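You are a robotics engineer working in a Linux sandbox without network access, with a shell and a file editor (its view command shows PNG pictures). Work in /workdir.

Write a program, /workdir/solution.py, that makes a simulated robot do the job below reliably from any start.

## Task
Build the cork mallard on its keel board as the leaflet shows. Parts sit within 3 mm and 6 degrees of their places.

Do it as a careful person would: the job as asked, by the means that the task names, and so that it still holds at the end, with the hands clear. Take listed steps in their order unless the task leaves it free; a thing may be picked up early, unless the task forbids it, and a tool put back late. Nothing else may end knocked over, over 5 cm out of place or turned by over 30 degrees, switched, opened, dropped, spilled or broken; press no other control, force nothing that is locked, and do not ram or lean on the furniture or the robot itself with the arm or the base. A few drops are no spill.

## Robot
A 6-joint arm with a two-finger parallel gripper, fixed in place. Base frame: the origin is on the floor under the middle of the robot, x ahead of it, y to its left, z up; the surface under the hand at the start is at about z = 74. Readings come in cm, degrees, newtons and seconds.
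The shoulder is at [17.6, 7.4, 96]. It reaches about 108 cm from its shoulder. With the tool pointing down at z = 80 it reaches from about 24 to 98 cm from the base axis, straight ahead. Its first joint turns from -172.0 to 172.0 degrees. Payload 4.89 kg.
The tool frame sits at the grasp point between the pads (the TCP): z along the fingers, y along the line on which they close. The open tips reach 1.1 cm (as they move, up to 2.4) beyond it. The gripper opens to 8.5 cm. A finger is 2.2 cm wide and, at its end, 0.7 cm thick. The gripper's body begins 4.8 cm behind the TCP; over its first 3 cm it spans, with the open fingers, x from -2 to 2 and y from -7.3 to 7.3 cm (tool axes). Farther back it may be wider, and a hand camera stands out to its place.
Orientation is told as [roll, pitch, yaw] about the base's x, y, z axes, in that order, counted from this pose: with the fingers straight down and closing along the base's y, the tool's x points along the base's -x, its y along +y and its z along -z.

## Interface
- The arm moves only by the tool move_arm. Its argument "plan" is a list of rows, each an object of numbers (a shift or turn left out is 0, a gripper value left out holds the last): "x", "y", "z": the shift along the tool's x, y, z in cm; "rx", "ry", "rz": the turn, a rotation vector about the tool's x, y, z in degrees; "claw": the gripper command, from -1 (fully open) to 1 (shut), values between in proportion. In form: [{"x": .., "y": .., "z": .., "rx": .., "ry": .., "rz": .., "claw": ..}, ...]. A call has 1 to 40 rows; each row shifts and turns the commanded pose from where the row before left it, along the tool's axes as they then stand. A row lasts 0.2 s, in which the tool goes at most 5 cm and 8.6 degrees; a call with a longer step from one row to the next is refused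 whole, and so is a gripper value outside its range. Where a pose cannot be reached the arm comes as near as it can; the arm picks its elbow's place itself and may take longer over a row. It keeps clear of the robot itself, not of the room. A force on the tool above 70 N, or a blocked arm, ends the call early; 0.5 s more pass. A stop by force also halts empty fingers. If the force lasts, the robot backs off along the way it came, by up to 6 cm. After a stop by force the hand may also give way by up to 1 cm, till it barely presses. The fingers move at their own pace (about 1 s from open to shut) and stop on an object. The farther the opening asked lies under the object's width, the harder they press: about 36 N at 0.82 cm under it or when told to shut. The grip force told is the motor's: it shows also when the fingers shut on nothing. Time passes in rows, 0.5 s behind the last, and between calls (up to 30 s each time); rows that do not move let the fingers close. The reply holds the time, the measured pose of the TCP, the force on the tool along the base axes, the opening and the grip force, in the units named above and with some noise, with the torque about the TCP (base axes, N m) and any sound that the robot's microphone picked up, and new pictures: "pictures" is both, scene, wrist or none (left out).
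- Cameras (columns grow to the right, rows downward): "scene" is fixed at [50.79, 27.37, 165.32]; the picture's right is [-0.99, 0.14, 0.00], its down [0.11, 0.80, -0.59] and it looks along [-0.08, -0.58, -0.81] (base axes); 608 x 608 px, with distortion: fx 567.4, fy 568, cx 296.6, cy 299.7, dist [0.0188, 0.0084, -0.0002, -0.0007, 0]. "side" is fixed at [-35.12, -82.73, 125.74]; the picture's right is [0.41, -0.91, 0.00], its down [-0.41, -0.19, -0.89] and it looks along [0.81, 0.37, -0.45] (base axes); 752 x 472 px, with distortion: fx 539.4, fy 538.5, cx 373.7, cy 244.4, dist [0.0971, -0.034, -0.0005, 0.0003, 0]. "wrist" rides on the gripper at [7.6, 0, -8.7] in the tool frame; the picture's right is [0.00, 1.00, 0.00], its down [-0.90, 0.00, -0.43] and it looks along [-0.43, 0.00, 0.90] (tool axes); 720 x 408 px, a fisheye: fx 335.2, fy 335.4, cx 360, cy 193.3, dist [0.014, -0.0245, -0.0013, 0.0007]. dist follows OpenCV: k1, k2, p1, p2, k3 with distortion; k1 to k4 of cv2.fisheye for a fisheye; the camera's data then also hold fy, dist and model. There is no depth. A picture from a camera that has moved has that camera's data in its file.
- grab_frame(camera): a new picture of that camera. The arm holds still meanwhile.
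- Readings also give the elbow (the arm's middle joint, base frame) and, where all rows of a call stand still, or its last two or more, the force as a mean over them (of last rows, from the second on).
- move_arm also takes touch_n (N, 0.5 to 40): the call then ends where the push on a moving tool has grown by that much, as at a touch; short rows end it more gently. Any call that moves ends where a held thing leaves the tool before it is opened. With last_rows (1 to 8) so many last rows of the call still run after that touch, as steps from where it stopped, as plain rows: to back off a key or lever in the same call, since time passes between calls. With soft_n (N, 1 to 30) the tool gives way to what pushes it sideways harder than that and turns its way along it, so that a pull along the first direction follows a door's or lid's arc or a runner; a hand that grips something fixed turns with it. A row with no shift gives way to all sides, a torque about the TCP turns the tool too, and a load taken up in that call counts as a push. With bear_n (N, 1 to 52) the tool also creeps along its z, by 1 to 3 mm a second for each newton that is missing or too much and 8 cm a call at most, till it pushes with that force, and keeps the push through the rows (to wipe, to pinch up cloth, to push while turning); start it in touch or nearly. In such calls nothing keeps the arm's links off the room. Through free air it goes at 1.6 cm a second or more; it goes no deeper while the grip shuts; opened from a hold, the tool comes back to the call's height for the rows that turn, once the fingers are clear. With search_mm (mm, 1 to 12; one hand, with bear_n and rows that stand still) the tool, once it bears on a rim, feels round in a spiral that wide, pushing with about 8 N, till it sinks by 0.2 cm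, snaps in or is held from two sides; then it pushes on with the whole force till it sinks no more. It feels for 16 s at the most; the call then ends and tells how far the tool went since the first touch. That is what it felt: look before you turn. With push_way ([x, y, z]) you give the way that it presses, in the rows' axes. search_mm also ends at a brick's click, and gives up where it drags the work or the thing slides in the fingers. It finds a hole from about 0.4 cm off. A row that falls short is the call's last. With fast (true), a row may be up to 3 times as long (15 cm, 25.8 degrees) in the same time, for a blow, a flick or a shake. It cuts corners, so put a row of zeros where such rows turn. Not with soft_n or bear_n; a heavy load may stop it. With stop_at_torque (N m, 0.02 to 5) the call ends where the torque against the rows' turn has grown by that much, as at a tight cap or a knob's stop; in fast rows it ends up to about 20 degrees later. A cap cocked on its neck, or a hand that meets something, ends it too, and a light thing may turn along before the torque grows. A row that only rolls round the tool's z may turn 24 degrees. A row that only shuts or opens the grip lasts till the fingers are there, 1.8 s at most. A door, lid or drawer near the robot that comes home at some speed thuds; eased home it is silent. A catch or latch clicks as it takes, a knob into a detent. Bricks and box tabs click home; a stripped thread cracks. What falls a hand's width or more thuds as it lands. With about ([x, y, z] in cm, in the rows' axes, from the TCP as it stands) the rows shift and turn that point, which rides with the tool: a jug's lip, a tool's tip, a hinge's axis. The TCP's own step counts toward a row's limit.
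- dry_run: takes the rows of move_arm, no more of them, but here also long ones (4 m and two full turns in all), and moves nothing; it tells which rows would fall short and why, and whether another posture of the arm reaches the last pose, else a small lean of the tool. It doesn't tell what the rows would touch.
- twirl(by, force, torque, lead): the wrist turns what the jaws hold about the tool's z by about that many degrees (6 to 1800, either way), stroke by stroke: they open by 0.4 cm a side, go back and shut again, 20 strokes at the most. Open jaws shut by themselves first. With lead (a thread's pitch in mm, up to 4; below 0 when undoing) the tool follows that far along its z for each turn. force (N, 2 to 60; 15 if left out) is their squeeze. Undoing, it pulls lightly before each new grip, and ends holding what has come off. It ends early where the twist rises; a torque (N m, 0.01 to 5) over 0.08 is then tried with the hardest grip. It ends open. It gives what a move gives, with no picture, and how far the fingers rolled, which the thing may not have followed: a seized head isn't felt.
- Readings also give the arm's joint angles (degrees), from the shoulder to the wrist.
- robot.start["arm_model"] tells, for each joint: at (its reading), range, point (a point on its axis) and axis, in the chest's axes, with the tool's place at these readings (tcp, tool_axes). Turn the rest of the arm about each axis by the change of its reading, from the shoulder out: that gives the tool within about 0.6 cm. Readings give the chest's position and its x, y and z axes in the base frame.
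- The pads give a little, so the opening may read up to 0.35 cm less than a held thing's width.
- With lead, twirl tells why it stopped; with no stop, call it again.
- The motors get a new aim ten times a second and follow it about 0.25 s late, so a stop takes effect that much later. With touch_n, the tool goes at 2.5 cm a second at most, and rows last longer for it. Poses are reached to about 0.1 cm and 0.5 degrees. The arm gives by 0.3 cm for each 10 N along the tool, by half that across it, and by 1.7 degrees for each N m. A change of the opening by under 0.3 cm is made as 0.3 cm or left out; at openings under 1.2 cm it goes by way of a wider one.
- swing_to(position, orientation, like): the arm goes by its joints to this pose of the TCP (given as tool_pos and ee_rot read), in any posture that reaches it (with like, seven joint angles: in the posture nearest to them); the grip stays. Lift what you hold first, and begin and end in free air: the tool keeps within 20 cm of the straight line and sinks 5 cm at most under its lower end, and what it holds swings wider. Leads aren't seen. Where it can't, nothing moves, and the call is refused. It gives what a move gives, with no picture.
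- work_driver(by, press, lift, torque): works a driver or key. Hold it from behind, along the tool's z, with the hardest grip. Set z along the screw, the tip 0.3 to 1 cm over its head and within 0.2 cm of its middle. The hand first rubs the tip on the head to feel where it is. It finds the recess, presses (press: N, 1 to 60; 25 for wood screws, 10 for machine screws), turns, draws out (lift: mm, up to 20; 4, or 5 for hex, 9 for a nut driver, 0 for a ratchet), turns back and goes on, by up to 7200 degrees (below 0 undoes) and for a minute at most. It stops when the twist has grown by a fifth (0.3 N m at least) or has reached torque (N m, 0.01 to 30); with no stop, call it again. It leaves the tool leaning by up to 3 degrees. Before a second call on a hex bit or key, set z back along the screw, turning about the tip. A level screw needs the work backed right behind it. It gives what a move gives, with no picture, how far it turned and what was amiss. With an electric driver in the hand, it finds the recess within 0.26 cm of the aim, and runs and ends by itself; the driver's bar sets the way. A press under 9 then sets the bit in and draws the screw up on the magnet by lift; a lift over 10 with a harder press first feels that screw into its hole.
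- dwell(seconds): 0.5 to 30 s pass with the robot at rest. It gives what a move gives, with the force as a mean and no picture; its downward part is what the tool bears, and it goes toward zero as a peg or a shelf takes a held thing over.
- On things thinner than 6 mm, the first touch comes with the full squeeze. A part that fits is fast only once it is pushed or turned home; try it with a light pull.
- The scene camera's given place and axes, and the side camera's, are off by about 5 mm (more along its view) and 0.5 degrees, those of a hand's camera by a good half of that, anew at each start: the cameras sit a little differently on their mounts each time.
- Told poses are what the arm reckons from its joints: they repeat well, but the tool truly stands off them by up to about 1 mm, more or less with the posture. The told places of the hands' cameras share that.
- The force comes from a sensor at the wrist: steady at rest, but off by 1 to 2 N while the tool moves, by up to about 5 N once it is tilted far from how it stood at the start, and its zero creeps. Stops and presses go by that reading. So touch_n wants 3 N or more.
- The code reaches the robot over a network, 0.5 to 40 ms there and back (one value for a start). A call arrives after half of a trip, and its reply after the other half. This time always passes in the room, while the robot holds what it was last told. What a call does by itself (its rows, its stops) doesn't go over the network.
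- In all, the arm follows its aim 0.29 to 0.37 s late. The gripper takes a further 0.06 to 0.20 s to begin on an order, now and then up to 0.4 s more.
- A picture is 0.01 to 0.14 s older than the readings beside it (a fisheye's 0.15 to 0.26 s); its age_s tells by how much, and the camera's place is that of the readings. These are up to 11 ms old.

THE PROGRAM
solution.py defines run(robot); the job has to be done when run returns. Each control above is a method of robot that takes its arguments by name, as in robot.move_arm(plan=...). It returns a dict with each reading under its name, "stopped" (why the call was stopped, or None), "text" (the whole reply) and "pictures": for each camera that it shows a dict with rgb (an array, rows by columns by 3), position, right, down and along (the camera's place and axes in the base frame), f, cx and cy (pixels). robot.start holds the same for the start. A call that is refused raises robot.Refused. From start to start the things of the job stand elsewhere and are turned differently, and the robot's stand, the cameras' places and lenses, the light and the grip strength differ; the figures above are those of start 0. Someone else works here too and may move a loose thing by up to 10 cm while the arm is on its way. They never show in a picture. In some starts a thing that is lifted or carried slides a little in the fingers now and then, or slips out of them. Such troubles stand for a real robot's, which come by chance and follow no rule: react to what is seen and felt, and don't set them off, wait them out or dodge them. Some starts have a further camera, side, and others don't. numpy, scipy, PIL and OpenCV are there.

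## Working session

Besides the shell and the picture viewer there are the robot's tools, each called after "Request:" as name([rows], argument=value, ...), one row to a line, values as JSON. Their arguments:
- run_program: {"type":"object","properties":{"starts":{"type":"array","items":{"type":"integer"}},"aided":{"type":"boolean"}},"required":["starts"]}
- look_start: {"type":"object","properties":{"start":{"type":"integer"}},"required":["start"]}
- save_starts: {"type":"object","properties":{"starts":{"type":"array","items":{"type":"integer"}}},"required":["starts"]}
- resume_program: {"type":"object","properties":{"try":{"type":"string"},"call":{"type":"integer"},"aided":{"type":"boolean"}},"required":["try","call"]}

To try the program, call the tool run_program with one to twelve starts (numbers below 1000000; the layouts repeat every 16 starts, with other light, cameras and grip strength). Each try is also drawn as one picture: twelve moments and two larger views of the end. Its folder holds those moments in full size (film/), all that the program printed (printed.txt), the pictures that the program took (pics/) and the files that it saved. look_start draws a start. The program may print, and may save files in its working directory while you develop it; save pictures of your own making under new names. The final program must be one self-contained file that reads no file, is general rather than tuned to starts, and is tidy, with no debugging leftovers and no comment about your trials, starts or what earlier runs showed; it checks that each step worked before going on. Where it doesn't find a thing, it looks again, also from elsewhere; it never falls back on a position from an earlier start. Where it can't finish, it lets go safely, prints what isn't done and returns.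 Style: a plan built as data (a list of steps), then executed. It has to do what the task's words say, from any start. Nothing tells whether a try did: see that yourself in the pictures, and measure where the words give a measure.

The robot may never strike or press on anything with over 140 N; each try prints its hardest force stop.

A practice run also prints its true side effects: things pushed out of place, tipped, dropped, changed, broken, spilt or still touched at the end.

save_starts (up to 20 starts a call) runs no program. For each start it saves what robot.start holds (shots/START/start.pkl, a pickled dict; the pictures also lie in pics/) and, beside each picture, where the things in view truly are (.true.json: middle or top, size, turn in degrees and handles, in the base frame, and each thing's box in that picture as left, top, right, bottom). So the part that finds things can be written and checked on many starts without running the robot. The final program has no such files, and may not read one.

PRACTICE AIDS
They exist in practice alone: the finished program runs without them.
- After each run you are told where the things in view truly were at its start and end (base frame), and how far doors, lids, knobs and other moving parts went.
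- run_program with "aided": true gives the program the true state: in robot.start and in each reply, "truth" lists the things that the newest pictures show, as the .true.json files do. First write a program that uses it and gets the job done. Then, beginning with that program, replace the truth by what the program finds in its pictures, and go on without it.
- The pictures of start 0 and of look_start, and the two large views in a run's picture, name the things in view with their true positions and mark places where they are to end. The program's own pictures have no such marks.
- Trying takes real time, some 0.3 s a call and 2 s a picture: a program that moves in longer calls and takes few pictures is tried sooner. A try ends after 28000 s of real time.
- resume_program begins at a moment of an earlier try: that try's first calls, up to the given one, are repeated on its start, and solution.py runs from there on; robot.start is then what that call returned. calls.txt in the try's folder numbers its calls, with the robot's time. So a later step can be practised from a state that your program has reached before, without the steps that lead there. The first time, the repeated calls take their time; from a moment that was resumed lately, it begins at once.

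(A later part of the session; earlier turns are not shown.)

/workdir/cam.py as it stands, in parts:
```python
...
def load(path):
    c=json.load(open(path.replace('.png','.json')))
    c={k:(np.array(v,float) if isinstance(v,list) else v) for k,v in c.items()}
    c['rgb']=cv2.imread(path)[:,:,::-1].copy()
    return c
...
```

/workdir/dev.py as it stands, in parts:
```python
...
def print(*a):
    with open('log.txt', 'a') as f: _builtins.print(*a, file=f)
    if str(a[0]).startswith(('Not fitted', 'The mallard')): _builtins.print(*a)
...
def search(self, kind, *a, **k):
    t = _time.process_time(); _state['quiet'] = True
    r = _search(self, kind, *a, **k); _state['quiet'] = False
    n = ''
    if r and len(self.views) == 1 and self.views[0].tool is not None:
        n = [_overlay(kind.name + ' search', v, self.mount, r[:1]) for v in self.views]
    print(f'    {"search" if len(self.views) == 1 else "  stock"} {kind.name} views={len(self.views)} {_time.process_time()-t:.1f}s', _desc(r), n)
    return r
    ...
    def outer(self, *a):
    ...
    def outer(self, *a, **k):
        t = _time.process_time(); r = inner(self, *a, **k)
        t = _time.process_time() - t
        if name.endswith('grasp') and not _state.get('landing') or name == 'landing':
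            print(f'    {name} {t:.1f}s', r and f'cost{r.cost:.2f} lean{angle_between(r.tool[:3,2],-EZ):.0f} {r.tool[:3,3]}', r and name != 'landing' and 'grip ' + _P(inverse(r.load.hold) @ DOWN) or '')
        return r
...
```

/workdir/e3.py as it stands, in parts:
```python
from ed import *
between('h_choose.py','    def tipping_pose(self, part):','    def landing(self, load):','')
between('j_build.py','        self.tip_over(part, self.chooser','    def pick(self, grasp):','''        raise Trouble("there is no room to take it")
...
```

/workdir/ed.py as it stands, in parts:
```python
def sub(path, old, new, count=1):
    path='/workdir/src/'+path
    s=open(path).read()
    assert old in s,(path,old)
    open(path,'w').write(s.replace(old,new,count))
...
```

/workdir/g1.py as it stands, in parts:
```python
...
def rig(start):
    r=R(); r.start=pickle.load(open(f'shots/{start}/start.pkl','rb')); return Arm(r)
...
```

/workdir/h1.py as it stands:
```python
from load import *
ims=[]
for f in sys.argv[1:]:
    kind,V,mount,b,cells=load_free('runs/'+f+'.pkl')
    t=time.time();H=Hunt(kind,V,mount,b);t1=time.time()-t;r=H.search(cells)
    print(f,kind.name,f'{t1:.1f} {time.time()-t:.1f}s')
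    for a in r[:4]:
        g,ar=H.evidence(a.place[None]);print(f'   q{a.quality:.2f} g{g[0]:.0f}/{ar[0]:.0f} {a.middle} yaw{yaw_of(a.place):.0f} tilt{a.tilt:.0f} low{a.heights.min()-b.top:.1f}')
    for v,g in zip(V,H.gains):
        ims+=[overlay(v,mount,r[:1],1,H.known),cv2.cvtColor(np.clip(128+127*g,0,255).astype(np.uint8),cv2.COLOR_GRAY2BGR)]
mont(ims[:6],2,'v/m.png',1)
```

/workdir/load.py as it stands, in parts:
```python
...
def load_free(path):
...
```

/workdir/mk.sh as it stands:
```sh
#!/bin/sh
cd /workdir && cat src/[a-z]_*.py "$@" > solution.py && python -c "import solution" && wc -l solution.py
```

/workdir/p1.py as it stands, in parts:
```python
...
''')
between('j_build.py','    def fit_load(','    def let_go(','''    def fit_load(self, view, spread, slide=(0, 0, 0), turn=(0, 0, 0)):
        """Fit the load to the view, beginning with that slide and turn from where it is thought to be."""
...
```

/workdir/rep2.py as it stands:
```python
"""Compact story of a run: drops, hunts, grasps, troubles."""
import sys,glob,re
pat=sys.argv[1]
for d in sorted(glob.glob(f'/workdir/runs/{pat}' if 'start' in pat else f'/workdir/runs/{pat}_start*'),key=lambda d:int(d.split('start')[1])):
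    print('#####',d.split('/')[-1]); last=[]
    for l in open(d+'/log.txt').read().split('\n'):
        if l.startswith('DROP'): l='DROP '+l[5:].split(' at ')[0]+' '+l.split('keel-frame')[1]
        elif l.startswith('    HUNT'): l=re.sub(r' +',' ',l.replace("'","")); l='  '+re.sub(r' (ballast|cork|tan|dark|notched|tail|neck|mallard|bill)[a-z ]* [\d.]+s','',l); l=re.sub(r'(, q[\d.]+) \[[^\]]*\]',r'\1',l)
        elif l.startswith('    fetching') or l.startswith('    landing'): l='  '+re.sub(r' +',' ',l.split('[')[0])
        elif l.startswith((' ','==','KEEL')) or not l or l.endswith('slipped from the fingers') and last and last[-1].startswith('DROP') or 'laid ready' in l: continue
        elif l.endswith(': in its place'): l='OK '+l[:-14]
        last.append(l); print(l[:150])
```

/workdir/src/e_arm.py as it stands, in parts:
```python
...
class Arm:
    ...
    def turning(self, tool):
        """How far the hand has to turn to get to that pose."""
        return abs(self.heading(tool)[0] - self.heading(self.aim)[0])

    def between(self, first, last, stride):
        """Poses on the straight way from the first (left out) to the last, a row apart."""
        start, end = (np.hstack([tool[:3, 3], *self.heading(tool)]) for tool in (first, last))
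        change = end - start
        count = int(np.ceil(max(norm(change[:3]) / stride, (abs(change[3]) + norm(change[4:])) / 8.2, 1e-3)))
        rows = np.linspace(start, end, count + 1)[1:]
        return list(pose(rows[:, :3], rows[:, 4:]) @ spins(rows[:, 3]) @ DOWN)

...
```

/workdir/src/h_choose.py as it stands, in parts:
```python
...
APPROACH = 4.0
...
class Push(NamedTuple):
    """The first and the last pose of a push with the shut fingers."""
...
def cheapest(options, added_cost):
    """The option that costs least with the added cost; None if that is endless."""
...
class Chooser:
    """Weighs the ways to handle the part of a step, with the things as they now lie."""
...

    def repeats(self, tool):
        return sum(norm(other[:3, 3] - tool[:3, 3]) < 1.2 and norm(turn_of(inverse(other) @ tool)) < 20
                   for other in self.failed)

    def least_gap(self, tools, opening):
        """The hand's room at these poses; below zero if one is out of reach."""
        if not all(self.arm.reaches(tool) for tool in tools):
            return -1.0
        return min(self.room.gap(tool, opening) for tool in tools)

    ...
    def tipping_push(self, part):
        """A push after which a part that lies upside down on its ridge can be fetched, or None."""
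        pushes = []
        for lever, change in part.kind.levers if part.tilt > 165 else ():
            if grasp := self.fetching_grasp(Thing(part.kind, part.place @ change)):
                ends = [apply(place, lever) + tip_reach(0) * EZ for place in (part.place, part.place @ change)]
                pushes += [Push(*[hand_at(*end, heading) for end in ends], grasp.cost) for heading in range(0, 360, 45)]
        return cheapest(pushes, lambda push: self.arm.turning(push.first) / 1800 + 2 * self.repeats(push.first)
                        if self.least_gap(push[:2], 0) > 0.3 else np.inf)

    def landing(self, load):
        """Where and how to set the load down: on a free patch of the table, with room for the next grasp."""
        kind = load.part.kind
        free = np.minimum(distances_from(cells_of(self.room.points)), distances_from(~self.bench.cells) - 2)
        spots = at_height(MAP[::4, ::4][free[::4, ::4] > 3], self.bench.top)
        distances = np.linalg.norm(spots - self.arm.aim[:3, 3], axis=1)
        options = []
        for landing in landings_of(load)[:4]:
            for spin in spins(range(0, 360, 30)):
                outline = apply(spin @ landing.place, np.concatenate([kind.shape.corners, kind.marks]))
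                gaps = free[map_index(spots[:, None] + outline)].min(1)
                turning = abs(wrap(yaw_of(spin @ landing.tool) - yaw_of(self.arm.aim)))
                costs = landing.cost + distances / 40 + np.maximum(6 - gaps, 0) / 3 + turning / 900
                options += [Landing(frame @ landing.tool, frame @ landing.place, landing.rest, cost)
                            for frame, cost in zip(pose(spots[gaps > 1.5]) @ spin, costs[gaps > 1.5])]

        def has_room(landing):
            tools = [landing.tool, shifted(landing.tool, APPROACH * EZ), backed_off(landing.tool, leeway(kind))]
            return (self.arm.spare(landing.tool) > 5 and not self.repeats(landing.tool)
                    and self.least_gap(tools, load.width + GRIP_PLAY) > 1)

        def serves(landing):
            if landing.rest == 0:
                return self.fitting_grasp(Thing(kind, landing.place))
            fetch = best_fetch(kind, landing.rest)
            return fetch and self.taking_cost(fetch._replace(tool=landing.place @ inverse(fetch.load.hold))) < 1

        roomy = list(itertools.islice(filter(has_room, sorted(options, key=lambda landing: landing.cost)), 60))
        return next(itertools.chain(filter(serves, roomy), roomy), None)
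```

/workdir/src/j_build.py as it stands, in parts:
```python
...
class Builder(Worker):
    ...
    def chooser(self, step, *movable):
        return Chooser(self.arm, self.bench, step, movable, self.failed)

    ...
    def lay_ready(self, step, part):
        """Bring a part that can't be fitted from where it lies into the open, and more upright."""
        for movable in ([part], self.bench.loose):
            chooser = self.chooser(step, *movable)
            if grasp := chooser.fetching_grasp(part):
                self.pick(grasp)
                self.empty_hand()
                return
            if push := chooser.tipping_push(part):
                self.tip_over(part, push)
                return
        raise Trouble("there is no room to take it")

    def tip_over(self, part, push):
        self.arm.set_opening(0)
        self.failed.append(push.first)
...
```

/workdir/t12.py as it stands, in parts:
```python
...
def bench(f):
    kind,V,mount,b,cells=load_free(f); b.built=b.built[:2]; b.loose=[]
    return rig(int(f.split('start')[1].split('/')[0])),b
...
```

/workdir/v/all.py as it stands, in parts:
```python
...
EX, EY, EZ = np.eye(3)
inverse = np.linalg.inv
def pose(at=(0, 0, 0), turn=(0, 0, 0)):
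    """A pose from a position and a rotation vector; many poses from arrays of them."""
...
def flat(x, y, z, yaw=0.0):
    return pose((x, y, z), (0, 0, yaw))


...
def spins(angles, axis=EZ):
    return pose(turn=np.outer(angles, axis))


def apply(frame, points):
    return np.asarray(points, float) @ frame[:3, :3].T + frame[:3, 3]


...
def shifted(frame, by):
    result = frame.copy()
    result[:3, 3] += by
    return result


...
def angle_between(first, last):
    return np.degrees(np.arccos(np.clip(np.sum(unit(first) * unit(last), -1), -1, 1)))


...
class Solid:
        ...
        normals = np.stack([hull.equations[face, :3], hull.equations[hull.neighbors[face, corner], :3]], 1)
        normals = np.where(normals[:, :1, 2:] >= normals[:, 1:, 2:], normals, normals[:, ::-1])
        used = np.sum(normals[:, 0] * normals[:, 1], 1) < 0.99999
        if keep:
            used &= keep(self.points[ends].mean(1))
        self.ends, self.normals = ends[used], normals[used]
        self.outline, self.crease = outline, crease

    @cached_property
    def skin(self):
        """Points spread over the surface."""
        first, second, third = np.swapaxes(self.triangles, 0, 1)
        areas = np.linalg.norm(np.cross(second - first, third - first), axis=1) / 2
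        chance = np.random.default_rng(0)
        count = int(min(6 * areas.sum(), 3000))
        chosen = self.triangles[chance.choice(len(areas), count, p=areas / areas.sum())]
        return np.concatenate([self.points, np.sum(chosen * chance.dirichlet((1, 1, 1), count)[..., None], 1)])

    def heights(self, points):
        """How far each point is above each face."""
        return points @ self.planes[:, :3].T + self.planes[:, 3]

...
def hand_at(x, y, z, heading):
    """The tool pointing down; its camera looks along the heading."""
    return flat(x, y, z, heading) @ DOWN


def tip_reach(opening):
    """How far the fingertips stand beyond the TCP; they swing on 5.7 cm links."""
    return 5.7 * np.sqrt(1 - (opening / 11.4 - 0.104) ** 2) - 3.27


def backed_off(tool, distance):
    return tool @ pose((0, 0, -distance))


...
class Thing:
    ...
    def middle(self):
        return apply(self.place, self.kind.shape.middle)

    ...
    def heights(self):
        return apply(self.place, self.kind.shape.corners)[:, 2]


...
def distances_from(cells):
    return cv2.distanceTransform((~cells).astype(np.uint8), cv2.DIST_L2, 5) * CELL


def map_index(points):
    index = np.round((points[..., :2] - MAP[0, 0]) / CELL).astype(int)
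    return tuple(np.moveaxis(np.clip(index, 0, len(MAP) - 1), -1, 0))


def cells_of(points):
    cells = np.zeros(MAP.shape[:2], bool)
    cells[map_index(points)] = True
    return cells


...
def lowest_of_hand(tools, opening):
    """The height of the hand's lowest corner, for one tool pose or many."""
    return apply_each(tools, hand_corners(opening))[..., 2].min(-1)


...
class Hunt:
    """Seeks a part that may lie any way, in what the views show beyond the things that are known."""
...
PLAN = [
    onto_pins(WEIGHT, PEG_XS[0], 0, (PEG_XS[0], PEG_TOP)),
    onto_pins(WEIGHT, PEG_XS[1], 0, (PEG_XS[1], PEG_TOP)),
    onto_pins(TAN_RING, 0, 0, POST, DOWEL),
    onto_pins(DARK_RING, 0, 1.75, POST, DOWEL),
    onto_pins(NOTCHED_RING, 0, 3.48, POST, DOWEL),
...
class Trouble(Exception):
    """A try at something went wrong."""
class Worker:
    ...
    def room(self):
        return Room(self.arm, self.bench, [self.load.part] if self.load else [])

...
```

```bash
cd /workdir && ls -d runs/02[3-9]* | tail -4; python rep2.py 025 | cut -c1-200; grep -v "^      m" runs/025_start87/log.txt | grep -v "stock\|refine" | cut -c1-170 | head -50
```

```text
runs/023_start85
runs/023_start86
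runs/023_start87
runs/025_start87
##### 025_start87
   HUNT1 low-0.2 [q0.80 [ 41.37 -58.65 75.81] yaw-109 tilt86, q0.52 yaw-120 tilt94] o3
   HUNT2 low-0.2 [q0.77 [ 41.35 -58.8 75.89] yaw-109 tilt86, q0.41 yaw73 tilt83] o6
   fetching_grasp 1.5s cost18.31 lean6 
   landing 1.1s cost17.14 lean4 
   HUNT3 low-0.2 [q0.84 [ 37.06 -61.79 75.82] yaw-119 tilt87, q0.58 yaw-120 tilt87] o13
   HUNT4 low-0.1 [q0.81 [ 37.03 -61.79 75.89] yaw-119 tilt87, q0.41 yaw65 tilt87] o16
   fetching_grasp 0.9s cost7.37 lean43 
   landing 0.3s cost3.09 lean45 
mallard head: it slipped from the fingers
   HUNT5 low-0.2 [q0.82 [ 37.85 -66.95 75.81] yaw171 tilt87, q0.55 yaw169 tilt119] o26
   HUNT6 low-0.1 [q0.76 [ 37.86 -66.91 75.9 ] yaw170 tilt88, q0.42 yaw-9 tilt90] o29
   fetching_grasp 1.1s cost8.25 lean25 
   landing 0.7s cost4.98 lean55 
   HUNT7 low-0.1 [q0.81 [ 37.07 -67.89 76.9 ] yaw179 tilt0, q0.57 yaw-1 tilt16] o36
OK mallard head
bill: the fingers didn't close on it
   HUNT8 low-0.2 [q0.84 [ 75.54 -52.5 74.67] yaw-22 tilt1, q0.63 yaw-22 tilt163] o51
OK bill
The mallard is built.
    HUNT1 mallard head 1.8s low-0.2 ['q0.80 [ 41.37 -58.65  75.81] yaw-109 tilt86', 'q0.52 [ 41.31 -58.44  75.59] yaw-120 tilt94'] o3
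    HUNT2 mallard head 2.2s low-0.2 ['q0.77 [ 41.35 -58.8   75.89] yaw-109 tilt86', 'q0.41 [ 41.25 -59.08  75.87] yaw73 tilt83'] o6
    fitting_grasp 0.0s None 
    fetching_grasp 1.5s cost18.31 lean6 [ 41.29 -58.76  77.  ] grip [ 0.75 -1.11  2.98] [  -0.   127.3 -127.3]
    measu s0.67/0.67 change [-0.03 -0.21 -0.01] [-0.8 -0.   0.7] bias [0. 0. 0.] [0. 0. 0.] o9
    gauge s0.67/0.67 change [-0.03 -0.21 -0.01] [-0.8 -0.   0.7] bias [0. 0. 0.] [0. 0. 0.] o10
    landing 1.1s cost17.14 lean4 [ 36.73 -61.93  77.16] 
    fitting_grasp 0.0s cost0.00 lean0 [ 78.84 -42.81  76.56] grip [ 1.6  -0.    2.71] [  0.  -0. 180.]
== mallard head cpu 8
    HUNT3 mallard head 2.1s low-0.2 ['q0.84 [ 37.06 -61.79  75.82] yaw-119 tilt87', 'q0.58 [ 37.1  -61.67  76.08] yaw-120 tilt87'] o13
    HUNT4 mallard head 2.4s low-0.1 ['q0.81 [ 37.03 -61.79  75.89] yaw-119 tilt87', 'q0.41 [ 36.88 -62.05  75.93] yaw65 tilt87'] o16
    fitting_grasp 0.0s None 
    fetching_grasp 0.9s cost7.37 lean43 [ 38.37 -62.46  76.67] grip [ 0.68 -0.71  4.51] [ 35.2 -35.2  84.9]
    measu s0.61/0.61 change [-0.01  0.02 -0.01] [-0.3 -0.  -0. ] bias [0. 0. 0.] [0. 0. 0.] o19
    gauge s0.61/0.61 change [-0.01  0.02 -0.01] [-0.3 -0.  -0. ] bias [0. 0. 0.] [0. 0. 0.] o20
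    landing 0.3s cost3.09 lean45 [ 36.29 -61.58  78.46] 
mallard head: it had to be laid ready first
== mallard head cpu 15
    fitting_grasp 0.0s cost0.02 lean0 [ 36.9  -62.19  79.04] grip [ 1.   -0.    4.86] [  0.   0. 180.]
    search mallard head views=1 0.1s ['q0.31 [ 36.96 -61.48  76.95] yaw-123 tilt0'] [21]
    fitting_grasp 0.0s cost0.00 lean0 [ 36.63 -62.02  78.83] grip [ 1.   -0.    4.86] [  0.  -0. 180.]
    gauge s0.67/0.68 change [ 0.01 -0.05 -0.  ] [ 0.   0.  -0.1] bias [ 0.01 -0.   -0.02] [-0.  -0.2 -0. ] o23
mallard head: it slipped from the fingers
== mallard head cpu 16
    HUNT5 mallard head 2.5s low-0.2 ['q0.82 [ 37.85 -66.95  75.81] yaw171 tilt87', 'q0.55 [ 37.87 -67.07  76.35] yaw169 tilt119'] o26
    HUNT6 mallard head 3.1s low-0.1 ['q0.76 [ 37.86 -66.91  75.9 ] yaw170 tilt88', 'q0.42 [ 37.6  -66.88  75.96] yaw-9 tilt90'] o29
    fitting_grasp 0.0s None 
    fetching_grasp 1.1s cost8.25 lean25 [ 37.73 -68.16  76.84] grip [ 0.68 -0.9   4.26] [ 49.  49. -80.]
    measu s0.57/0.57 change [-0.04 -0.17  0.03] [ 0.7 -0.4 -0.6] bias [0. 0. 0.] [0. 0. 0.] o32
    gauge s0.57/0.57 change [-0.04 -0.17  0.03] [ 0.7 -0.4 -0.6] bias [0. 0. 0.] [0. 0. 0.] o33
    landing 0.7s cost4.98 lean55 [ 36.87 -67.58  78.62] 
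mallard head: it had to be laid ready first
== mallard head cpu 26
    HUNT7 mallard head 3.1s low-0.1 ['q0.81 [ 37.07 -67.89  76.9 ] yaw179 tilt0', 'q0.57 [ 36.72 -68.09  76.94] yaw-1 tilt16'] o36
    fitting_grasp 0.0s cost0.02 lean0 [ 36.76 -67.89  78.78] grip [ 1.   -0.    4.86] [  0.  -0. 180.]
    search mallard head views=1 0.1s ['q0.71 [ 37.04 -67.92  76.95] yaw179 tilt0'] [39]
    fitting_grasp 0.0s cost0.00 lean0 [ 36.72 -67.91  78.83] grip [ 1.   -0.    4.86] [  0.  -0. 180.]
    gauge s0.62/0.67 change [-0.03  0.02 -0.  ] [ 0.1 -0.   0.3] bias [ 0.04  0.   -0.03] [-0.  -0.7 -0. ] o41
    measu s0.65/0.65 change [ 0.02 -0.   -0.01] [-0.  -0.3  0.1] seat [-0.08  0.03  3.  ] [ 0.2  0.6 -0.2] o42
    measu s0.68/0.68 change [-0.02 -0.02 -0.04] [-0.   0.6  0. ] seat [0.02 0.02 1.08] [-0.3 -0.7  0.3] o43
    measu s0.73/0.73 change [0.03 0.01 0.06] [ 0.  -0.6 -0. ] seat [0.1  0.   0.03] [-0.3 -0.1  0.4] o44
mallard head: in its place
== bill cpu 31
    fitting_grasp 0.0s cost0.00 lean0 [ 78.84 -42.81  76.56] grip [ 1.6  -0.    2.71] [  0.  -0. 180.]
    search bill views=1 0.1s ['q0.81 [ 78.14 -42.76  74.82] yaw-21 tilt0'] [47]
    fitting_grasp 0.0s cost0.00 lean0 [ 78.5  -42.9   76.56] grip [1.6  0.   2.71] [  0.  -0. 180.]
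bill: the fingers didn't close on it
== bill cpu 31
    HUNT8 bill 2.3s low-0.2 ['q0.84 [ 75.54 -52.5   74.67] yaw-22 tilt1', 'q0.63 [ 75.43 -52.5   74.09] yaw-22 tilt163'] o51
    fitting_grasp 0.0s cost1.63 lean1 [ 75.93 -52.62  76.59] grip [1.6  0.   2.89] [-0. -0. -0.]
```

```bash
cd /workdir && cp -r src old/src_025 && grep -v "^      m" runs/022_start65/log.txt | grep -v "stock\|refine" | sed -n '/DROP tail/,+14p' | cut -c1-170; python h1.py 022_start65/free14; cat g1.py
```

```text
DROP tail board row 12/23 at [ 48.98 -36.87  89.06] keel-frame [ -2.27 -13.27  10.81]
tail board: it slipped from the fingers
== tail board cpu 93
    HUNT13 tail board 3.3s low-0.4 ['q0.63 [ 50.23 -42.86  74.89] yaw-132 tilt163', 'q0.42 [ 49.74 -43.26  76.76] yaw47 tilt18'] o119
    HUNT14 tail board 4.7s low-0.4 ['q0.66 [ 50.27 -42.89  74.89] yaw-132 tilt163', 'q0.38 [ 50.5  -43.13  75.02] yaw-134 tilt161'] o122
    fitting_grasp 0.0s None 
    fetching_grasp 11.1s None 
    fetching_grasp 10.2s None 
tail board: there is no room to take it
== tail board cpu 125
    HUNT15 tail board 4.7s low-0.3 ['q0.67 [ 50.25 -42.88  74.92] yaw-133 tilt163', 'q0.39 [ 50.39 -43.32  75.42] yaw-135 tilt150'] o125
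    fitting_grasp 0.0s None 
    fetching_grasp 10.4s None 
    fetching_grasp 10.0s None 
tail board: there is no room to take it
022_start65/free14 tail board 0.3 3.5s
   q0.66 g100/112 [ 50.27 -42.9   74.89] yaw-132 tilt163 low-0.4
   q0.66 g100/112 [ 50.27 -42.89  74.89] yaw-133 tilt163 low-0.4
   q0.66 g100/112 [ 50.27 -42.89  74.89] yaw-133 tilt163 low-0.4
   q0.66 g100/112 [ 50.27 -42.89  74.89] yaw-133 tilt163 low-0.4
from load import *
class R: pass
def rig(start):
    r=R(); r.start=pickle.load(open(f'shots/{start}/start.pkl','rb')); return Arm(r)
def show(arm,b,part):
    step=next(s for s in PLAN if s.kind is part.kind)
    c=Chooser(arm,b,step,[part],[]); t=time.time()
    g=None
    if g: print('fits',round(g.cost,2)); return None
    g=c.fetching_grasp(part)
    if not g: print(f'NO GRASP {time.time()-t:.1f}s'); return None
    l=c.landing(g.load)
    print(f'grasp {time.time()-t:.1f}s cost{g.cost:.1f} lean{angle_between(g.tool[:3,2],-EZ):.0f} w{g.load.width} at{inverse(g.load.hold)[:3,3]}','landing',l and f'cost{l.cost:.1f} lean{angle_between(l.tool[:3,2],-EZ):.0f} heldtilt{Thing(part.kind,l.tool@g.load.hold).tilt:.0f} resttilt{Thing(part.kind,l.place).tilt:.0f} {l.place[:3,3]}')
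    return l and l.place
if __name__=='__main__':
  for f,st in ():
    kind,V,mount,b,cells=load_free('runs/'+f+'.pkl')
    part=Hunt(kind,V,mount,b).search(cells)[0]; b.loose=[t for t in b.loose if t.kind is not kind]+[part]
    show(rig(st),b,part)
  kind,V,mount,b,cells=load_free("runs/011_start1/free04.pkl"); arm=rig(1); b.loose=[]; Chooser.can_fit=lambda s,l:True
  for kind in dict.fromkeys(s.kind for s in PLAN):
    for down,rest in zip(kind.topples,kind.rests[1:]):
      for yaw in (120,):
        part=Thing(kind,flat(68,-20,b.top,yaw)@rest,1); b.loose=[part]
        print(kind.name,np.round(down,2),end=': '); show(arm,b,part)
```

View /workdir/v/m.png

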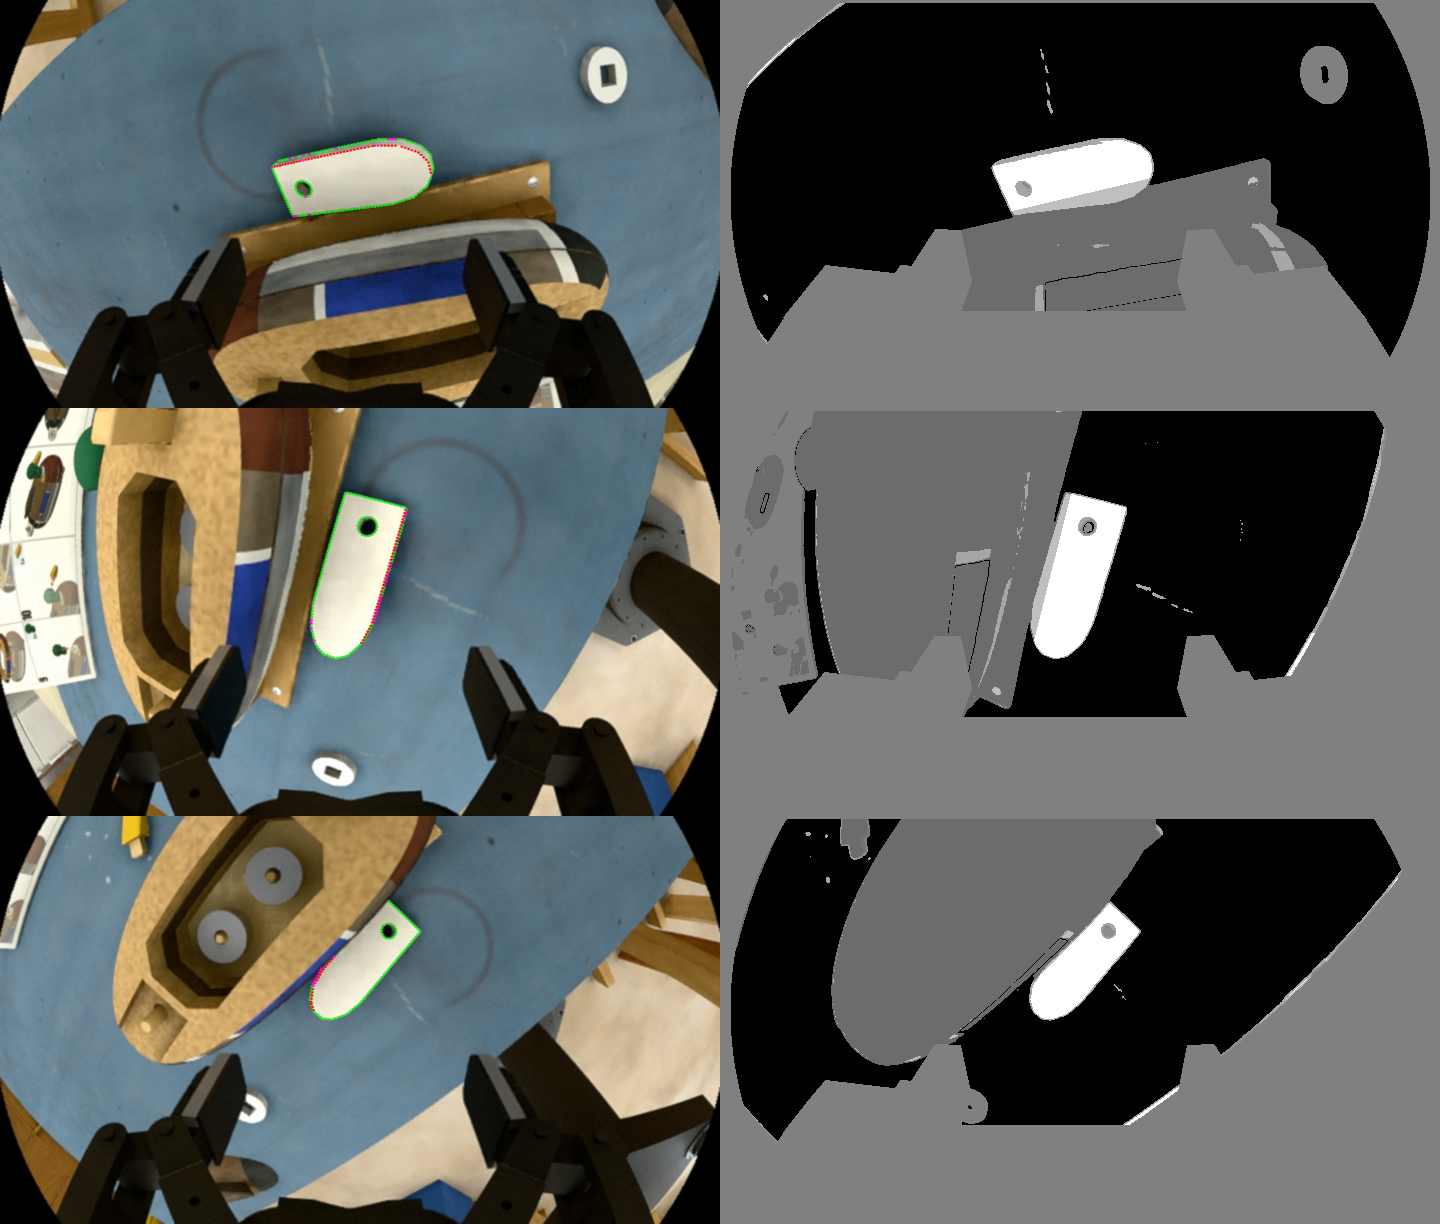

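```bash
cd /workdir && cat src/e_arm.py | sed -n 60,140p && python - <<'E'
from ed import *
between('h_choose.py','''        return cheapest(pushes, lambda push''','''    def landing(self''','''        return cheapest(pushes, self.pushing_cost)

    def sliding_push(self, part):
        """A push along the table that brings a hemmed-in part into the open, or None."""
        top, skin, pushes = self.bench.top, apply(part.place, part.kind.shape.skin), []
        for frame in flat(*part.middle[:2], top, 0) @ spins(range(0, 360, 15)):
            way = frame[:3, 0]
            crowding = np.maximum(3 - self.free[map_index(skin + np.outer(range(21), way)[:, None])], 0).mean(1)
            length, rear = crowding.argmin(), apply(inverse(frame), skin)[:, 0].min()
            if length and crowding[:length].max() < crowding[0] + 0.1 and part.heights.min() < top + 0.5:
                for lean, heading in itertools.product((0, -20, 20, -35, 35), range(0, 360, 90)):
                    first = frame @ pose((rear - 1.8) * EX, lean * EX) @ hand_at(0, 0, tip_reach(0), heading)
                    first = shifted(first, (top + 0.25 - lowest_of_hand(first, 0)) * EZ)
                    cost = length / 10 + 5 * crowding[length] + abs(lean) / 15
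                    pushes.append(Push(first, shifted(first, (length + 1) * way), cost))
        return cheapest(pushes, self.pushing_cost)

    def pushing_cost(self, push):
        tools = [backed_off(push.first, APPROACH), push.first, *self.arm.between(push.first, push.last, 2.0)]
        if self.least_gap(tools, 0) < 0.3:
            return np.inf
        return self.arm.turning(push.first) / 1800 + 2 * self.repeats(push.first)

''')
sub('h_choose.py','''        kind = load.part.kind
        free = np.minimum(distances_from(cells_of(self.room.points)), distances_from(~self.bench.cells) - 2)
''','''        kind, free = load.part.kind, self.free
''')
sub('h_choose.py','''    def repeats(self, tool):''','''    @cached_property
    def free(self):
        """For each cell of the map, how far it is from other things and from the table's rim."""
        return np.minimum(distances_from(cells_of(self.room.points)), distances_from(~self.bench.cells) - 2)

    def repeats(self, tool):''')
sub('j_build.py','''                self.tip_over(part, push)
                return
        raise Trouble("there is no room to take it")

    def tip_over(self, part, push):
''','''                self.shove(part, push)
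                return
        push = self.chooser(step, part).sliding_push(part)
        if not push:
            raise Trouble("there is no room to take it")
        self.shove(part, push)

    def shove(self, part, push):
''')
E
grep -n "tipping_push\|tip_over" dev.py; cat > g2.py <<'E'
from g1 import *
kind,V,mount,b,cells=load_free('runs/022_start65/free14.pkl'); arm=rig(65)
part=Hunt(kind,V,mount,b).search(cells)[0]; b.loose=[t for t in b.loose if t.kind is not kind]+[part]
step=next(s for s in PLAN if s.kind is kind)
t=time.time(); p=Chooser(arm,b,step,[part],[]).sliding_push(part)
K=inverse(b.built[1].place)
print(time.time()-t, apply(K,part.middle), p and (apply(K,p.first[:3,3]),apply(K,p.last[:3,3]),angle_between(p.first[:3,2],-EZ),p.cost))
E
python g2.py; python mkshim.py 022_start65 13
```

```text
        return shifted(tool, distance * unit((self.base - tool[:3, 3]) * (1, 1, 0)))

    def within_reach(self, tool):
        """The pose, drawn toward the base as far as needed."""
        for _ in range(40):
            if self.spare(tool) > 0.6:
                break
            tool = self.inward(tool, 1)
        return tool

    def balls(self, tool):
        """The middles and radii of balls that hold the wrist and the forearm."""
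        wrist, _, axis, link = self.posture(tool)
        bend = wrist + self.link * link
        end = bend - (bend @ axis) * axis
        cosine = min((end @ end + self.forearm ** 2 - self.upper_arm ** 2) / (2 * norm(end) * self.forearm), 1)
        to_elbow = np.cross(unit(end), axis) * np.sqrt(1 - cosine ** 2) - unit(end) * cosine
        middles = [wrist, bend, (bend + end) / 2] + [end + length * to_elbow for length in (0, 8, 16, 24, 32)]
        return self.base + middles, np.array([7.3] * 4 + [6.2] * 4)

    def heading(self, tool):
        """The tool's heading, counted so that the last joint stays in its range between any two, and its lean."""
        lean = turn_between(-EZ, tool[:3, 2])
        rough = self.posture(tool)[1] - self.roll(tool)
        return rough + wrap(yaw_of(pose(turn=-lean) @ tool @ DOWN) - rough), lean

    def turning(self, tool):
        """How far the hand has to turn to get to that pose."""
        return abs(self.heading(tool)[0] - self.heading(self.aim)[0])

    def between(self, first, last, stride):
        """Poses on the straight way from the first (left out) to the last, a row apart."""
        start, end = (np.hstack([tool[:3, 3], *self.heading(tool)]) for tool in (first, last))
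        change = end - start
        count = int(np.ceil(max(norm(change[:3]) / stride, (abs(change[3]) + norm(change[4:])) / 8.2, 1e-3)))
        rows = np.linspace(start, end, count + 1)[1:]
        return list(pose(rows[:, :3], rows[:, 4:]) @ spins(rows[:, 3]) @ DOWN)

    def follow(self, poses, **options):
        """Go through the poses, a row each; False if the arm was stopped on the way."""
        for first in range(0, len(poses), 40):
            path = [self.aim] + poses[first:first + 40]
            rows = [row_for(inverse(before) @ after, self.claw) for before, after in itertools.pairwise(path)]
            self.read(self.robot.move_arm(plan=rows, **options))
            self.aim = path[-1]
            if self.reading["stopped"]:
                self.aim = self.tool
                if "row's line" in self.reading["stopped"]:
                    way = unit(path[-1][:3, 3] - path[0][:3, 3])
                    nearest = min(path, key=lambda tool: norm(tool[:3, 3] - self.tool[:3, 3]))
                    self.aim = shifted(nearest, way * ((self.tool[:3, 3] - nearest[:3, 3]) @ way))
                return False
        return True

    def move(self, *targets, stride=4.5, **options):
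        """Go straight to each target in turn, halting at each; False if the arm was stopped on the way."""
        poses = []
        for first, last in itertools.pairwise((self.aim, *targets)):
            poses += self.between(first, last, stride) + [last]
        return self.follow(poses, **options)

    def trim(self):
        """In free air, take the commanded pose to lie within the arm's usual error of the measured one."""
        shift, turn = self.tool[:3, 3] - self.aim[:3, 3], turn_of(self.tool @ inverse(self.aim))
        aim = pose(turn=turn - np.clip(turn, -0.45, 0.45)) @ self.aim
        aim[:3, 3] = self.aim[:3, 3] + shift - np.clip(shift, -0.12, 0.12)
        self.aim = aim

    def rest(self, **options):
        self.follow([self.aim] * 2, **options)

    def set_opening(self, opening):
        claw = float(np.clip(1 - 2 * opening / FULL_OPENING, -1, 1))
        if claw != self.claw:
            self.claw = claw
            self.rest()

    def view(self):
        """A new picture of the hand camera."""
        self.rest(pictures="wrist")
        return View(self.reading["pictures"]["wrist"], self.tool, self.opening)
1.571556806564331 [ 1.06 -8.08 -3.35] (array([-5.09, -8.11, -1.55]), array([12.91, -8.03, -1.55]), np.float64(0.0), np.float64(1.7))
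['289 640.8 s move_arm']
```

```bash
cd /workdir && ./mk.sh dev.py shim.py
```

```text
2332 solution.py
```

Request:
resume_program(try="022_start65", call=289)

```text
start 65: the program ran to its end; ended at 1143 s after 203 calls; force stops 0; side effects: none; picture: runs/026_start65/film.png
truly, at the start (base frame, cm): ballast weight middle [81.6, -41.8, 74.7], turned 101.0 degrees; ballast weight middle [72.5, -44.8, 74.7], turned 148.0 degrees; tan cork ring middle [27.1, -61.5, 74.9], turned -135.0 degrees; dark cork ring middle [81.8, -27.4, 74.9], turned -137.0 degrees; notched cork ring middle [38.3, -78.0, 74.9], turned -148.0 degrees; tail board middle [44.2, -41.0, 75.5], turned 120.0 degrees; cork back middle [71.1, -13.3, 75.8], turned 17.0 degrees; neck collar middle [61.3, -28.1, 74.4], turned 136.0 degrees; mallard head middle [63.4, -61.9, 76.9], turned 66.0 degrees; bill middle [68.3, -55.2, 74.9], turned -78.0 degrees; keel board middle [56.6, -48.1, 80.9], turned -135.0 degrees
truly, at the end (base frame, cm): ballast weight middle [58.7, -46.1, 78.9], turned 176.0 degrees; ballast weight middle [55.1, -49.6, 78.9], turned 39.0 degrees; tan cork ring middle [56.6, -48.1, 79.1], turned -135.0 degrees; dark cork ring middle [56.6, -48.0, 80.8], turned -135.0 degrees; notched cork ring middle [56.7, -48.1, 82.5], turned -135.0 degrees; tail board middle [64.7, -40.0, 83.9], turned -135.0 degrees; cork back middle [56.6, -48.0, 85.2], turned -135.0 degrees; neck collar middle [51.1, -53.5, 84.7], turned 135.0 degrees; mallard head middle [50.7, -54.0, 88.1], turned -135.0 degrees; bill middle [47.7, -56.9, 88.6], turned -135.0 degrees; keel board middle [56.6, -48.0, 80.9], turned -135.0 degrees; leaflet middle [82.5, -68.1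, 87.3], turned -138.0 degrees
The mallard is built.
```

```bash
cd /workdir && cp -r src old/src_026; python rep2.py 026 | cut -c1-160; grep -n "touch_n': 10" runs/026_start65/log.txt | cut -c1-200; ./mk.sh dev.py drop.py
```

```text
##### 026_start65
   HUNT1 low-0.4 [q0.62 [ 50.22 -42.86 74.89] yaw-132 tilt163, q0.45 yaw48 tilt17] o3
   HUNT2 low-0.3 [q0.65 [ 50.25 -42.88 74.93] yaw-133 tilt163, q0.31 yaw-137 tilt145] o6
   fetching_grasp 12.5s None 
   fetching_grasp 13.0s None 
   HUNT3 low-0.1 [q0.89 [ 37.04 -55.45 76.79] yaw-135 tilt17, q0.63 yaw-135 tilt163] o11
   HUNT4 low-0.3 [q0.66 [ 37.56 -55.13 74.93] yaw-135 tilt163, q0.45 yaw45 tilt17] o14
   fetching_grasp 2.7s cost19.49 lean1 
   landing 1.9s cost18.83 lean37 
   HUNT5 low-0.3 [q0.64 [ 34.51 -53.81 74.92] yaw-128 tilt163, q0.49 yaw-128 tilt156] o21
   HUNT6 low-0.3 [q0.68 [ 34.54 -53.83 74.93] yaw-128 tilt163, q0.43 yaw52 tilt17] o24
   fetching_grasp 2.0s cost13.65 lean46 
   landing 1.0s cost19.93 lean51 
   HUNT7 low-0.4 [q0.64 [ 34.61 -54.44 74.87] yaw-122 tilt163, q0.32 yaw58 tilt163] o31
   HUNT8 low-0.3 [q0.63 [ 34.59 -54.43 74.92] yaw-122 tilt163, q0.38 yaw56 tilt14] o34
   fetching_grasp 1.9s cost12.98 lean55 
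   landing 0.6s cost8.45 lean53 
   HUNT9 low-0.1 [q0.87 [ 32.8 -55.3 75.5] yaw60 tilt2, q0.73 yaw60 tilt179] o41
OK tail board
OK cork back
OK neck collar
OK mallard head
OK bill
The mallard is built.
20:      m113 t733 [41.6, -51.29, 76.74] [-0.3, 0.3, -45.2] d[-0.27 -0.03  0.05] [ 0.   0.4 -0.2] F[ 0.6 -1.4 -0.6] w0.0 {'touch_n': 10}  
2350 solution.py
```

Request:
run_program(starts=[66,73,88,90,91,93])

```text
start 66: the program ran to its end; ended at 2258 s after 780 calls; force stops 0; side effects: none; picture: runs/027_start66/film.png
truly, at the start (base frame, cm): ballast weight middle [43.7, -63.4, 74.7], turned -137.0 degrees; ballast weight middle [39.5, -56.5, 74.7], turned 44.0 degrees; tan cork ring middle [21.2, -64.6, 74.9], turned -132.0 degrees; dark cork ring middle [86.0, -34.6, 74.9], turned 122.0 degrees; notched cork ring middle [30.7, -77.7, 74.9], turned -133.0 degrees; tail board middle [44.0, -42.4, 75.5], turned -19.0 degrees; cork back middle [68.7, -18.2, 75.8], turned -128.0 degrees; neck collar middle [65.7, -56.3, 74.4], turned 130.0 degrees; mallard head middle [51.2, -68.2, 76.9], turned 171.0 degrees; bill middle [74.8, -48.5, 74.9], turned 97.0 degrees
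truly, at the end (base frame, cm): ballast weight middle [94.5, -17.1, 77.7], turned 60.0 degrees; ballast weight middle [98.6, -14.3, 77.7], turned 115.0 degrees; tan cork ring middle [96.4, -15.9, 77.9], turned -146.0 degrees; dark cork ring middle [96.8, -16.6, 79.5], turned -146.0 degrees; notched cork ring middle [30.6, -78.2, 74.9], turned -134.0 degrees; tail board middle [44.0, -42.4, 75.5], turned -19.0 degrees; cork back middle [68.7, -18.2, 75.8], turned -128.0 degrees; neck collar middle [65.7, -56.3, 74.4], turned 130.0 degrees; mallard head middle [51.2, -68.2, 76.9], turned 171.0 degrees; bill middle [74.8, -48.5, 74.9], turned 97.0 degrees; keel board middle [96.8, -16.6, 79.6], turned -146.0 degrees
Not fitted: dark cork ring, notched cork ring, tail board, cork back, neck collar, mallard head, bill

start 73: the program ran to its end; ended at 1402 s after 474 calls; force stops 0; side effects: none; picture: runs/027_start73/film.png
truly, at the start (base frame, cm): ballast weight middle [43.4, -71.1, 74.7], turned 129.0 degrees; ballast weight middle [65.1, -47.1, 74.7], turned -40.0 degrees; tan cork ring middle [14.9, -68.2, 74.9], turned -135.0 degrees; dark cork ring middle [78.8, -36.4, 74.9], turned -166.0 degrees; notched cork ring middle [37.6, -93.5, 74.9], turned 130.0 degrees; tail board middle [33.6, -48.4, 75.5], turned -17.0 degrees; cork back middle [62.9, -20.9, 75.8], turned 23.0 degrees; neck collar middle [40.9, -43.5, 74.4], turned 18.0 degrees; mallard head middle [47.0, -78.6, 76.9], turned -143.0 degrees; bill middle [62.7, -65.3, 74.9], turned 44.0 degrees
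truly, at the end (base frame, cm): ballast weight middle [51.6, -53.2, 78.9], turned -36.0 degrees; ballast weight middle [47.9, -56.7, 78.9], turned 9.0 degrees; tan cork ring middle [49.5, -55.2, 79.1], turned -135.0 degrees; dark cork ring middle [49.5, -55.1, 80.9], turned -135.0 degrees; notched cork ring middle [47.0, -102.6, 74.9], turned -148.0 degrees; tail board middle [32.7, -47.7, 75.5], turned -20.0 degrees; cork back middle [62.9, -20.9, 75.8], turned 23.0 degrees; neck collar middle [40.6, -43.0, 74.4], turned 21.0 degrees; mallard head middle [47.0, -78.9, 76.9], turned -146.0 degrees; bill middle [64.6, -65.8, 74.9], turned 46.0 degrees; keel board middle [49.5, -55.2, 80.9], turned -135.0 degrees
Not fitted: notched cork ring, tail board, cork back, neck collar, mallard head, bill

start 88: the program ran to its end; ended at 1625 s after 628 calls; force stops 0; side effects: cork collar on the floor; picture: runs/027_start88/film.png
truly, at the start (base frame, cm): ballast weight middle [44.7, -33.0, 74.7], turned -141.0 degrees; ballast weight middle [52.7, -31.8, 74.7], turned 105.0 degrees; tan cork ring middle [19.1, -60.4, 74.9], turned -126.0 degrees; dark cork ring middle [76.3, -25.6, 74.9], turned -138.0 degrees; notched cork ring middle [33.4, -67.7, 74.9], turned -135.0 degrees; tail board middle [33.8, -45.8, 75.5], turned 126.0 degrees; cork back middle [62.2, -16.4, 75.8], turned -150.0 degrees; neck collar middle [41.0, -43.8, 74.4], turned -35.0 degrees; mallard head middle [47.9, -71.5, 76.9], turned -97.0 degrees; bill middle [55.2, -56.3, 74.9], turned -128.0 degrees; keel board middle [53.0, -44.5, 80.9], turned -135.0 degrees
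truly, at the end (base frame, cm): ballast weight middle [55.0, -42.5, 78.9], turned -63.0 degrees; ballast weight middle [51.6, -46.1, 78.9], turned -99.0 degrees; tan cork ring middle [53.0, -44.6, 79.1], turned -135.0 degrees; dark cork ring middle [53.1, -44.5, 80.8], turned -135.0 degrees; notched cork ring middle [53.1, -44.5, 82.6], turned -135.0 degrees; tail board middle [61.1, -36.5, 83.9], turned -135.0 degrees; cork back middle [53.1, -44.5, 85.2], turned -135.0 degrees; neck collar middle [117.5, -37.0, 0.4], turned -125.0 degrees; mallard head middle [47.9, -71.5, 76.9], turned -97.0 degrees; bill middle [40.0, -80.1, 74.9], turned -120.0 degrees; keel board middle [53.1, -44.5, 80.9], turned -135.0 degrees
Not fitted: neck collar, mallard head, bill

start 90: the program ran to its end; ended at 2276 s after 839 calls; force stops 0; side effects: cork low was dropped, not set down; cork mid was dropped, not set down; cork lead0 was dropped, not set down; picture: runs/027_start90/film.png
truly, at the start (base frame, cm): ballast weight middle [44.4, -46.4, 74.7], turned -77.0 degrees; ballast weight middle [46.8, -27.9, 74.7], turned 156.0 degrees; tan cork ring middle [28.4, -57.3, 74.9], turned -136.0 degrees; dark cork ring middle [89.7, -31.8, 74.9], turned -132.0 degrees; notched cork ring middle [42.5, -70.1, 74.9], turned -126.0 degrees; tail board middle [42.3, -40.1, 75.5], turned -136.0 degrees; cork back middle [74.5, -17.8, 75.8], turned -128.0 degrees; neck collar middle [51.2, -34.6, 74.4], turned -126.0 degrees; mallard head middle [60.7, -60.1, 76.9], turned 176.0 degrees; bill middle [60.9, -29.3, 74.9], turned 146.0 degrees
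truly, at the end (base frame, cm): ballast weight middle [58.5, -46.0, 78.9], turned -110.0 degrees; ballast weight middle [62.0, -42.6, 78.9], turned -144.0 degrees; tan cork ring middle [60.0, -44.6, 79.1], turned -135.0 degrees; dark cork ring middle [60.1, -44.6, 80.8], turned -135.0 degrees; notched cork ring middle [60.1, -44.6, 82.6], turned -135.0 degrees; tail board middle [68.1, -36.7, 83.9], turned -136.0 degrees; cork back middle [59.1, -34.8, 79.1], turned -145.0 degrees; neck collar middle [50.8, -34.5, 74.4], turned -115.0 degrees; mallard head middle [60.7, -60.1, 76.9], turned 176.0 degrees; bill middle [60.7, -27.9, 74.9], turned 148.0 degrees; keel board middle [60.1, -44.5, 80.9], turned -135.0 degrees
Not fitted: cork back, neck collar, mallard head, bill

start 91: the program ran to its end; ended at 1006 s after 431 calls; force stops 0; side effects: none; picture: runs/027_start91/film.png
truly, at the start (base frame, cm): ballast weight middle [47.0, -37.9, 74.7], turned -53.0 degrees; ballast weight middle [52.3, -17.1, 74.7], turned -8.0 degrees; tan cork ring middle [25.9, -52.8, 74.9], turned -141.0 degrees; dark cork ring middle [89.7, -20.3, 74.9], turned 52.0 degrees; notched cork ring middle [40.7, -76.6, 74.9], turned 114.0 degrees; tail board middle [39.9, -33.3, 75.5], turned -165.0 degrees; cork back middle [70.9, -11.0, 75.8], turned -118.0 degrees; neck collar middle [54.7, -25.8, 74.4], turned -117.0 degrees; mallard head middle [59.5, -57.0, 76.9], turned -35.0 degrees; bill middle [70.5, -40.7, 74.9], turned -140.0 degrees; keel board middle [56.6, -41.0, 80.9], turned -135.0 degrees
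truly, at the end (base frame, cm): ballast weight middle [55.1, -42.5, 78.9], turned 139.0 degrees; ballast weight middle [58.5, -39.1, 78.9], turned 2.0 degrees; tan cork ring middle [56.6, -40.9, 79.1], turned -135.0 degrees; dark cork ring middle [56.6, -41.0, 80.8], turned -135.0 degrees; notched cork ring middle [56.6, -41.0, 82.5], turned -135.0 degrees; tail board middle [64.6, -33.0, 83.9], turned -135.0 degrees; cork back middle [56.7, -41.0, 85.2], turned -135.0 degrees; neck collar middle [51.1, -46.4, 84.7], turned -135.0 degrees; mallard head middle [50.7, -46.9, 88.1], turned -135.0 degrees; bill middle [47.8, -49.7, 88.6], turned -135.0 degrees; keel board middle [56.6, -41.0, 80.9], turned -135.0 degrees; leaflet middle [80.1, -58.9, 87.3], turned -138.0 degrees
The mallard is built.

start 93: the program ran to its end; ended at 1329 s after 549 calls; force stops 0; side effects: none; picture: runs/027_start93/film.png
truly, at the start (base frame, cm): ballast weight middle [53.1, -38.9, 74.7], turned -44.0 degrees; ballast weight middle [58.9, -67.9, 74.7], turned -159.0 degrees; tan cork ring middle [23.7, -58.3, 74.9], turned -137.0 degrees; dark cork ring middle [87.2, -29.4, 74.9], turned 70.0 degrees; notched cork ring middle [34.4, -78.7, 74.9], turned -49.0 degrees; tail board middle [41.2, -39.5, 75.5], turned -91.0 degrees; cork back middle [72.3, -18.7, 75.8], turned 40.0 degrees; neck collar middle [58.2, -29.7, 74.4], turned -133.0 degrees; mallard head middle [53.4, -84.7, 76.9], turned 147.0 degrees; bill middle [71.4, -50.2, 74.9], turned 78.0 degrees
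truly, at the end (base frame, cm): ballast weight middle [55.1, -49.6, 78.9], turned -119.0 degrees; ballast weight middle [58.5, -46.0, 78.9], turned -87.0 degrees; tan cork ring middle [56.6, -48.0, 79.1], turned -135.0 degrees; dark cork ring middle [56.7, -48.0, 80.8], turned -135.0 degrees; notched cork ring middle [56.6, -48.1, 82.5], turned -135.0 degrees; tail board middle [59.9, -28.5, 75.5], turned 170.0 degrees; cork back middle [56.6, -48.1, 85.2], turned -135.0 degrees; neck collar middle [51.1, -53.6, 84.7], turned -45.0 degrees; mallard head middle [50.8, -54.1, 88.1], turned -134.0 degrees; bill middle [47.9, -56.9, 88.6], turned -135.0 degrees; keel board middle [56.6, -48.0, 80.9], turned -135.0 degrees; leaflet middle [79.1, -70.0, 87.3], turned -133.0 degrees
The mallard is built.
```

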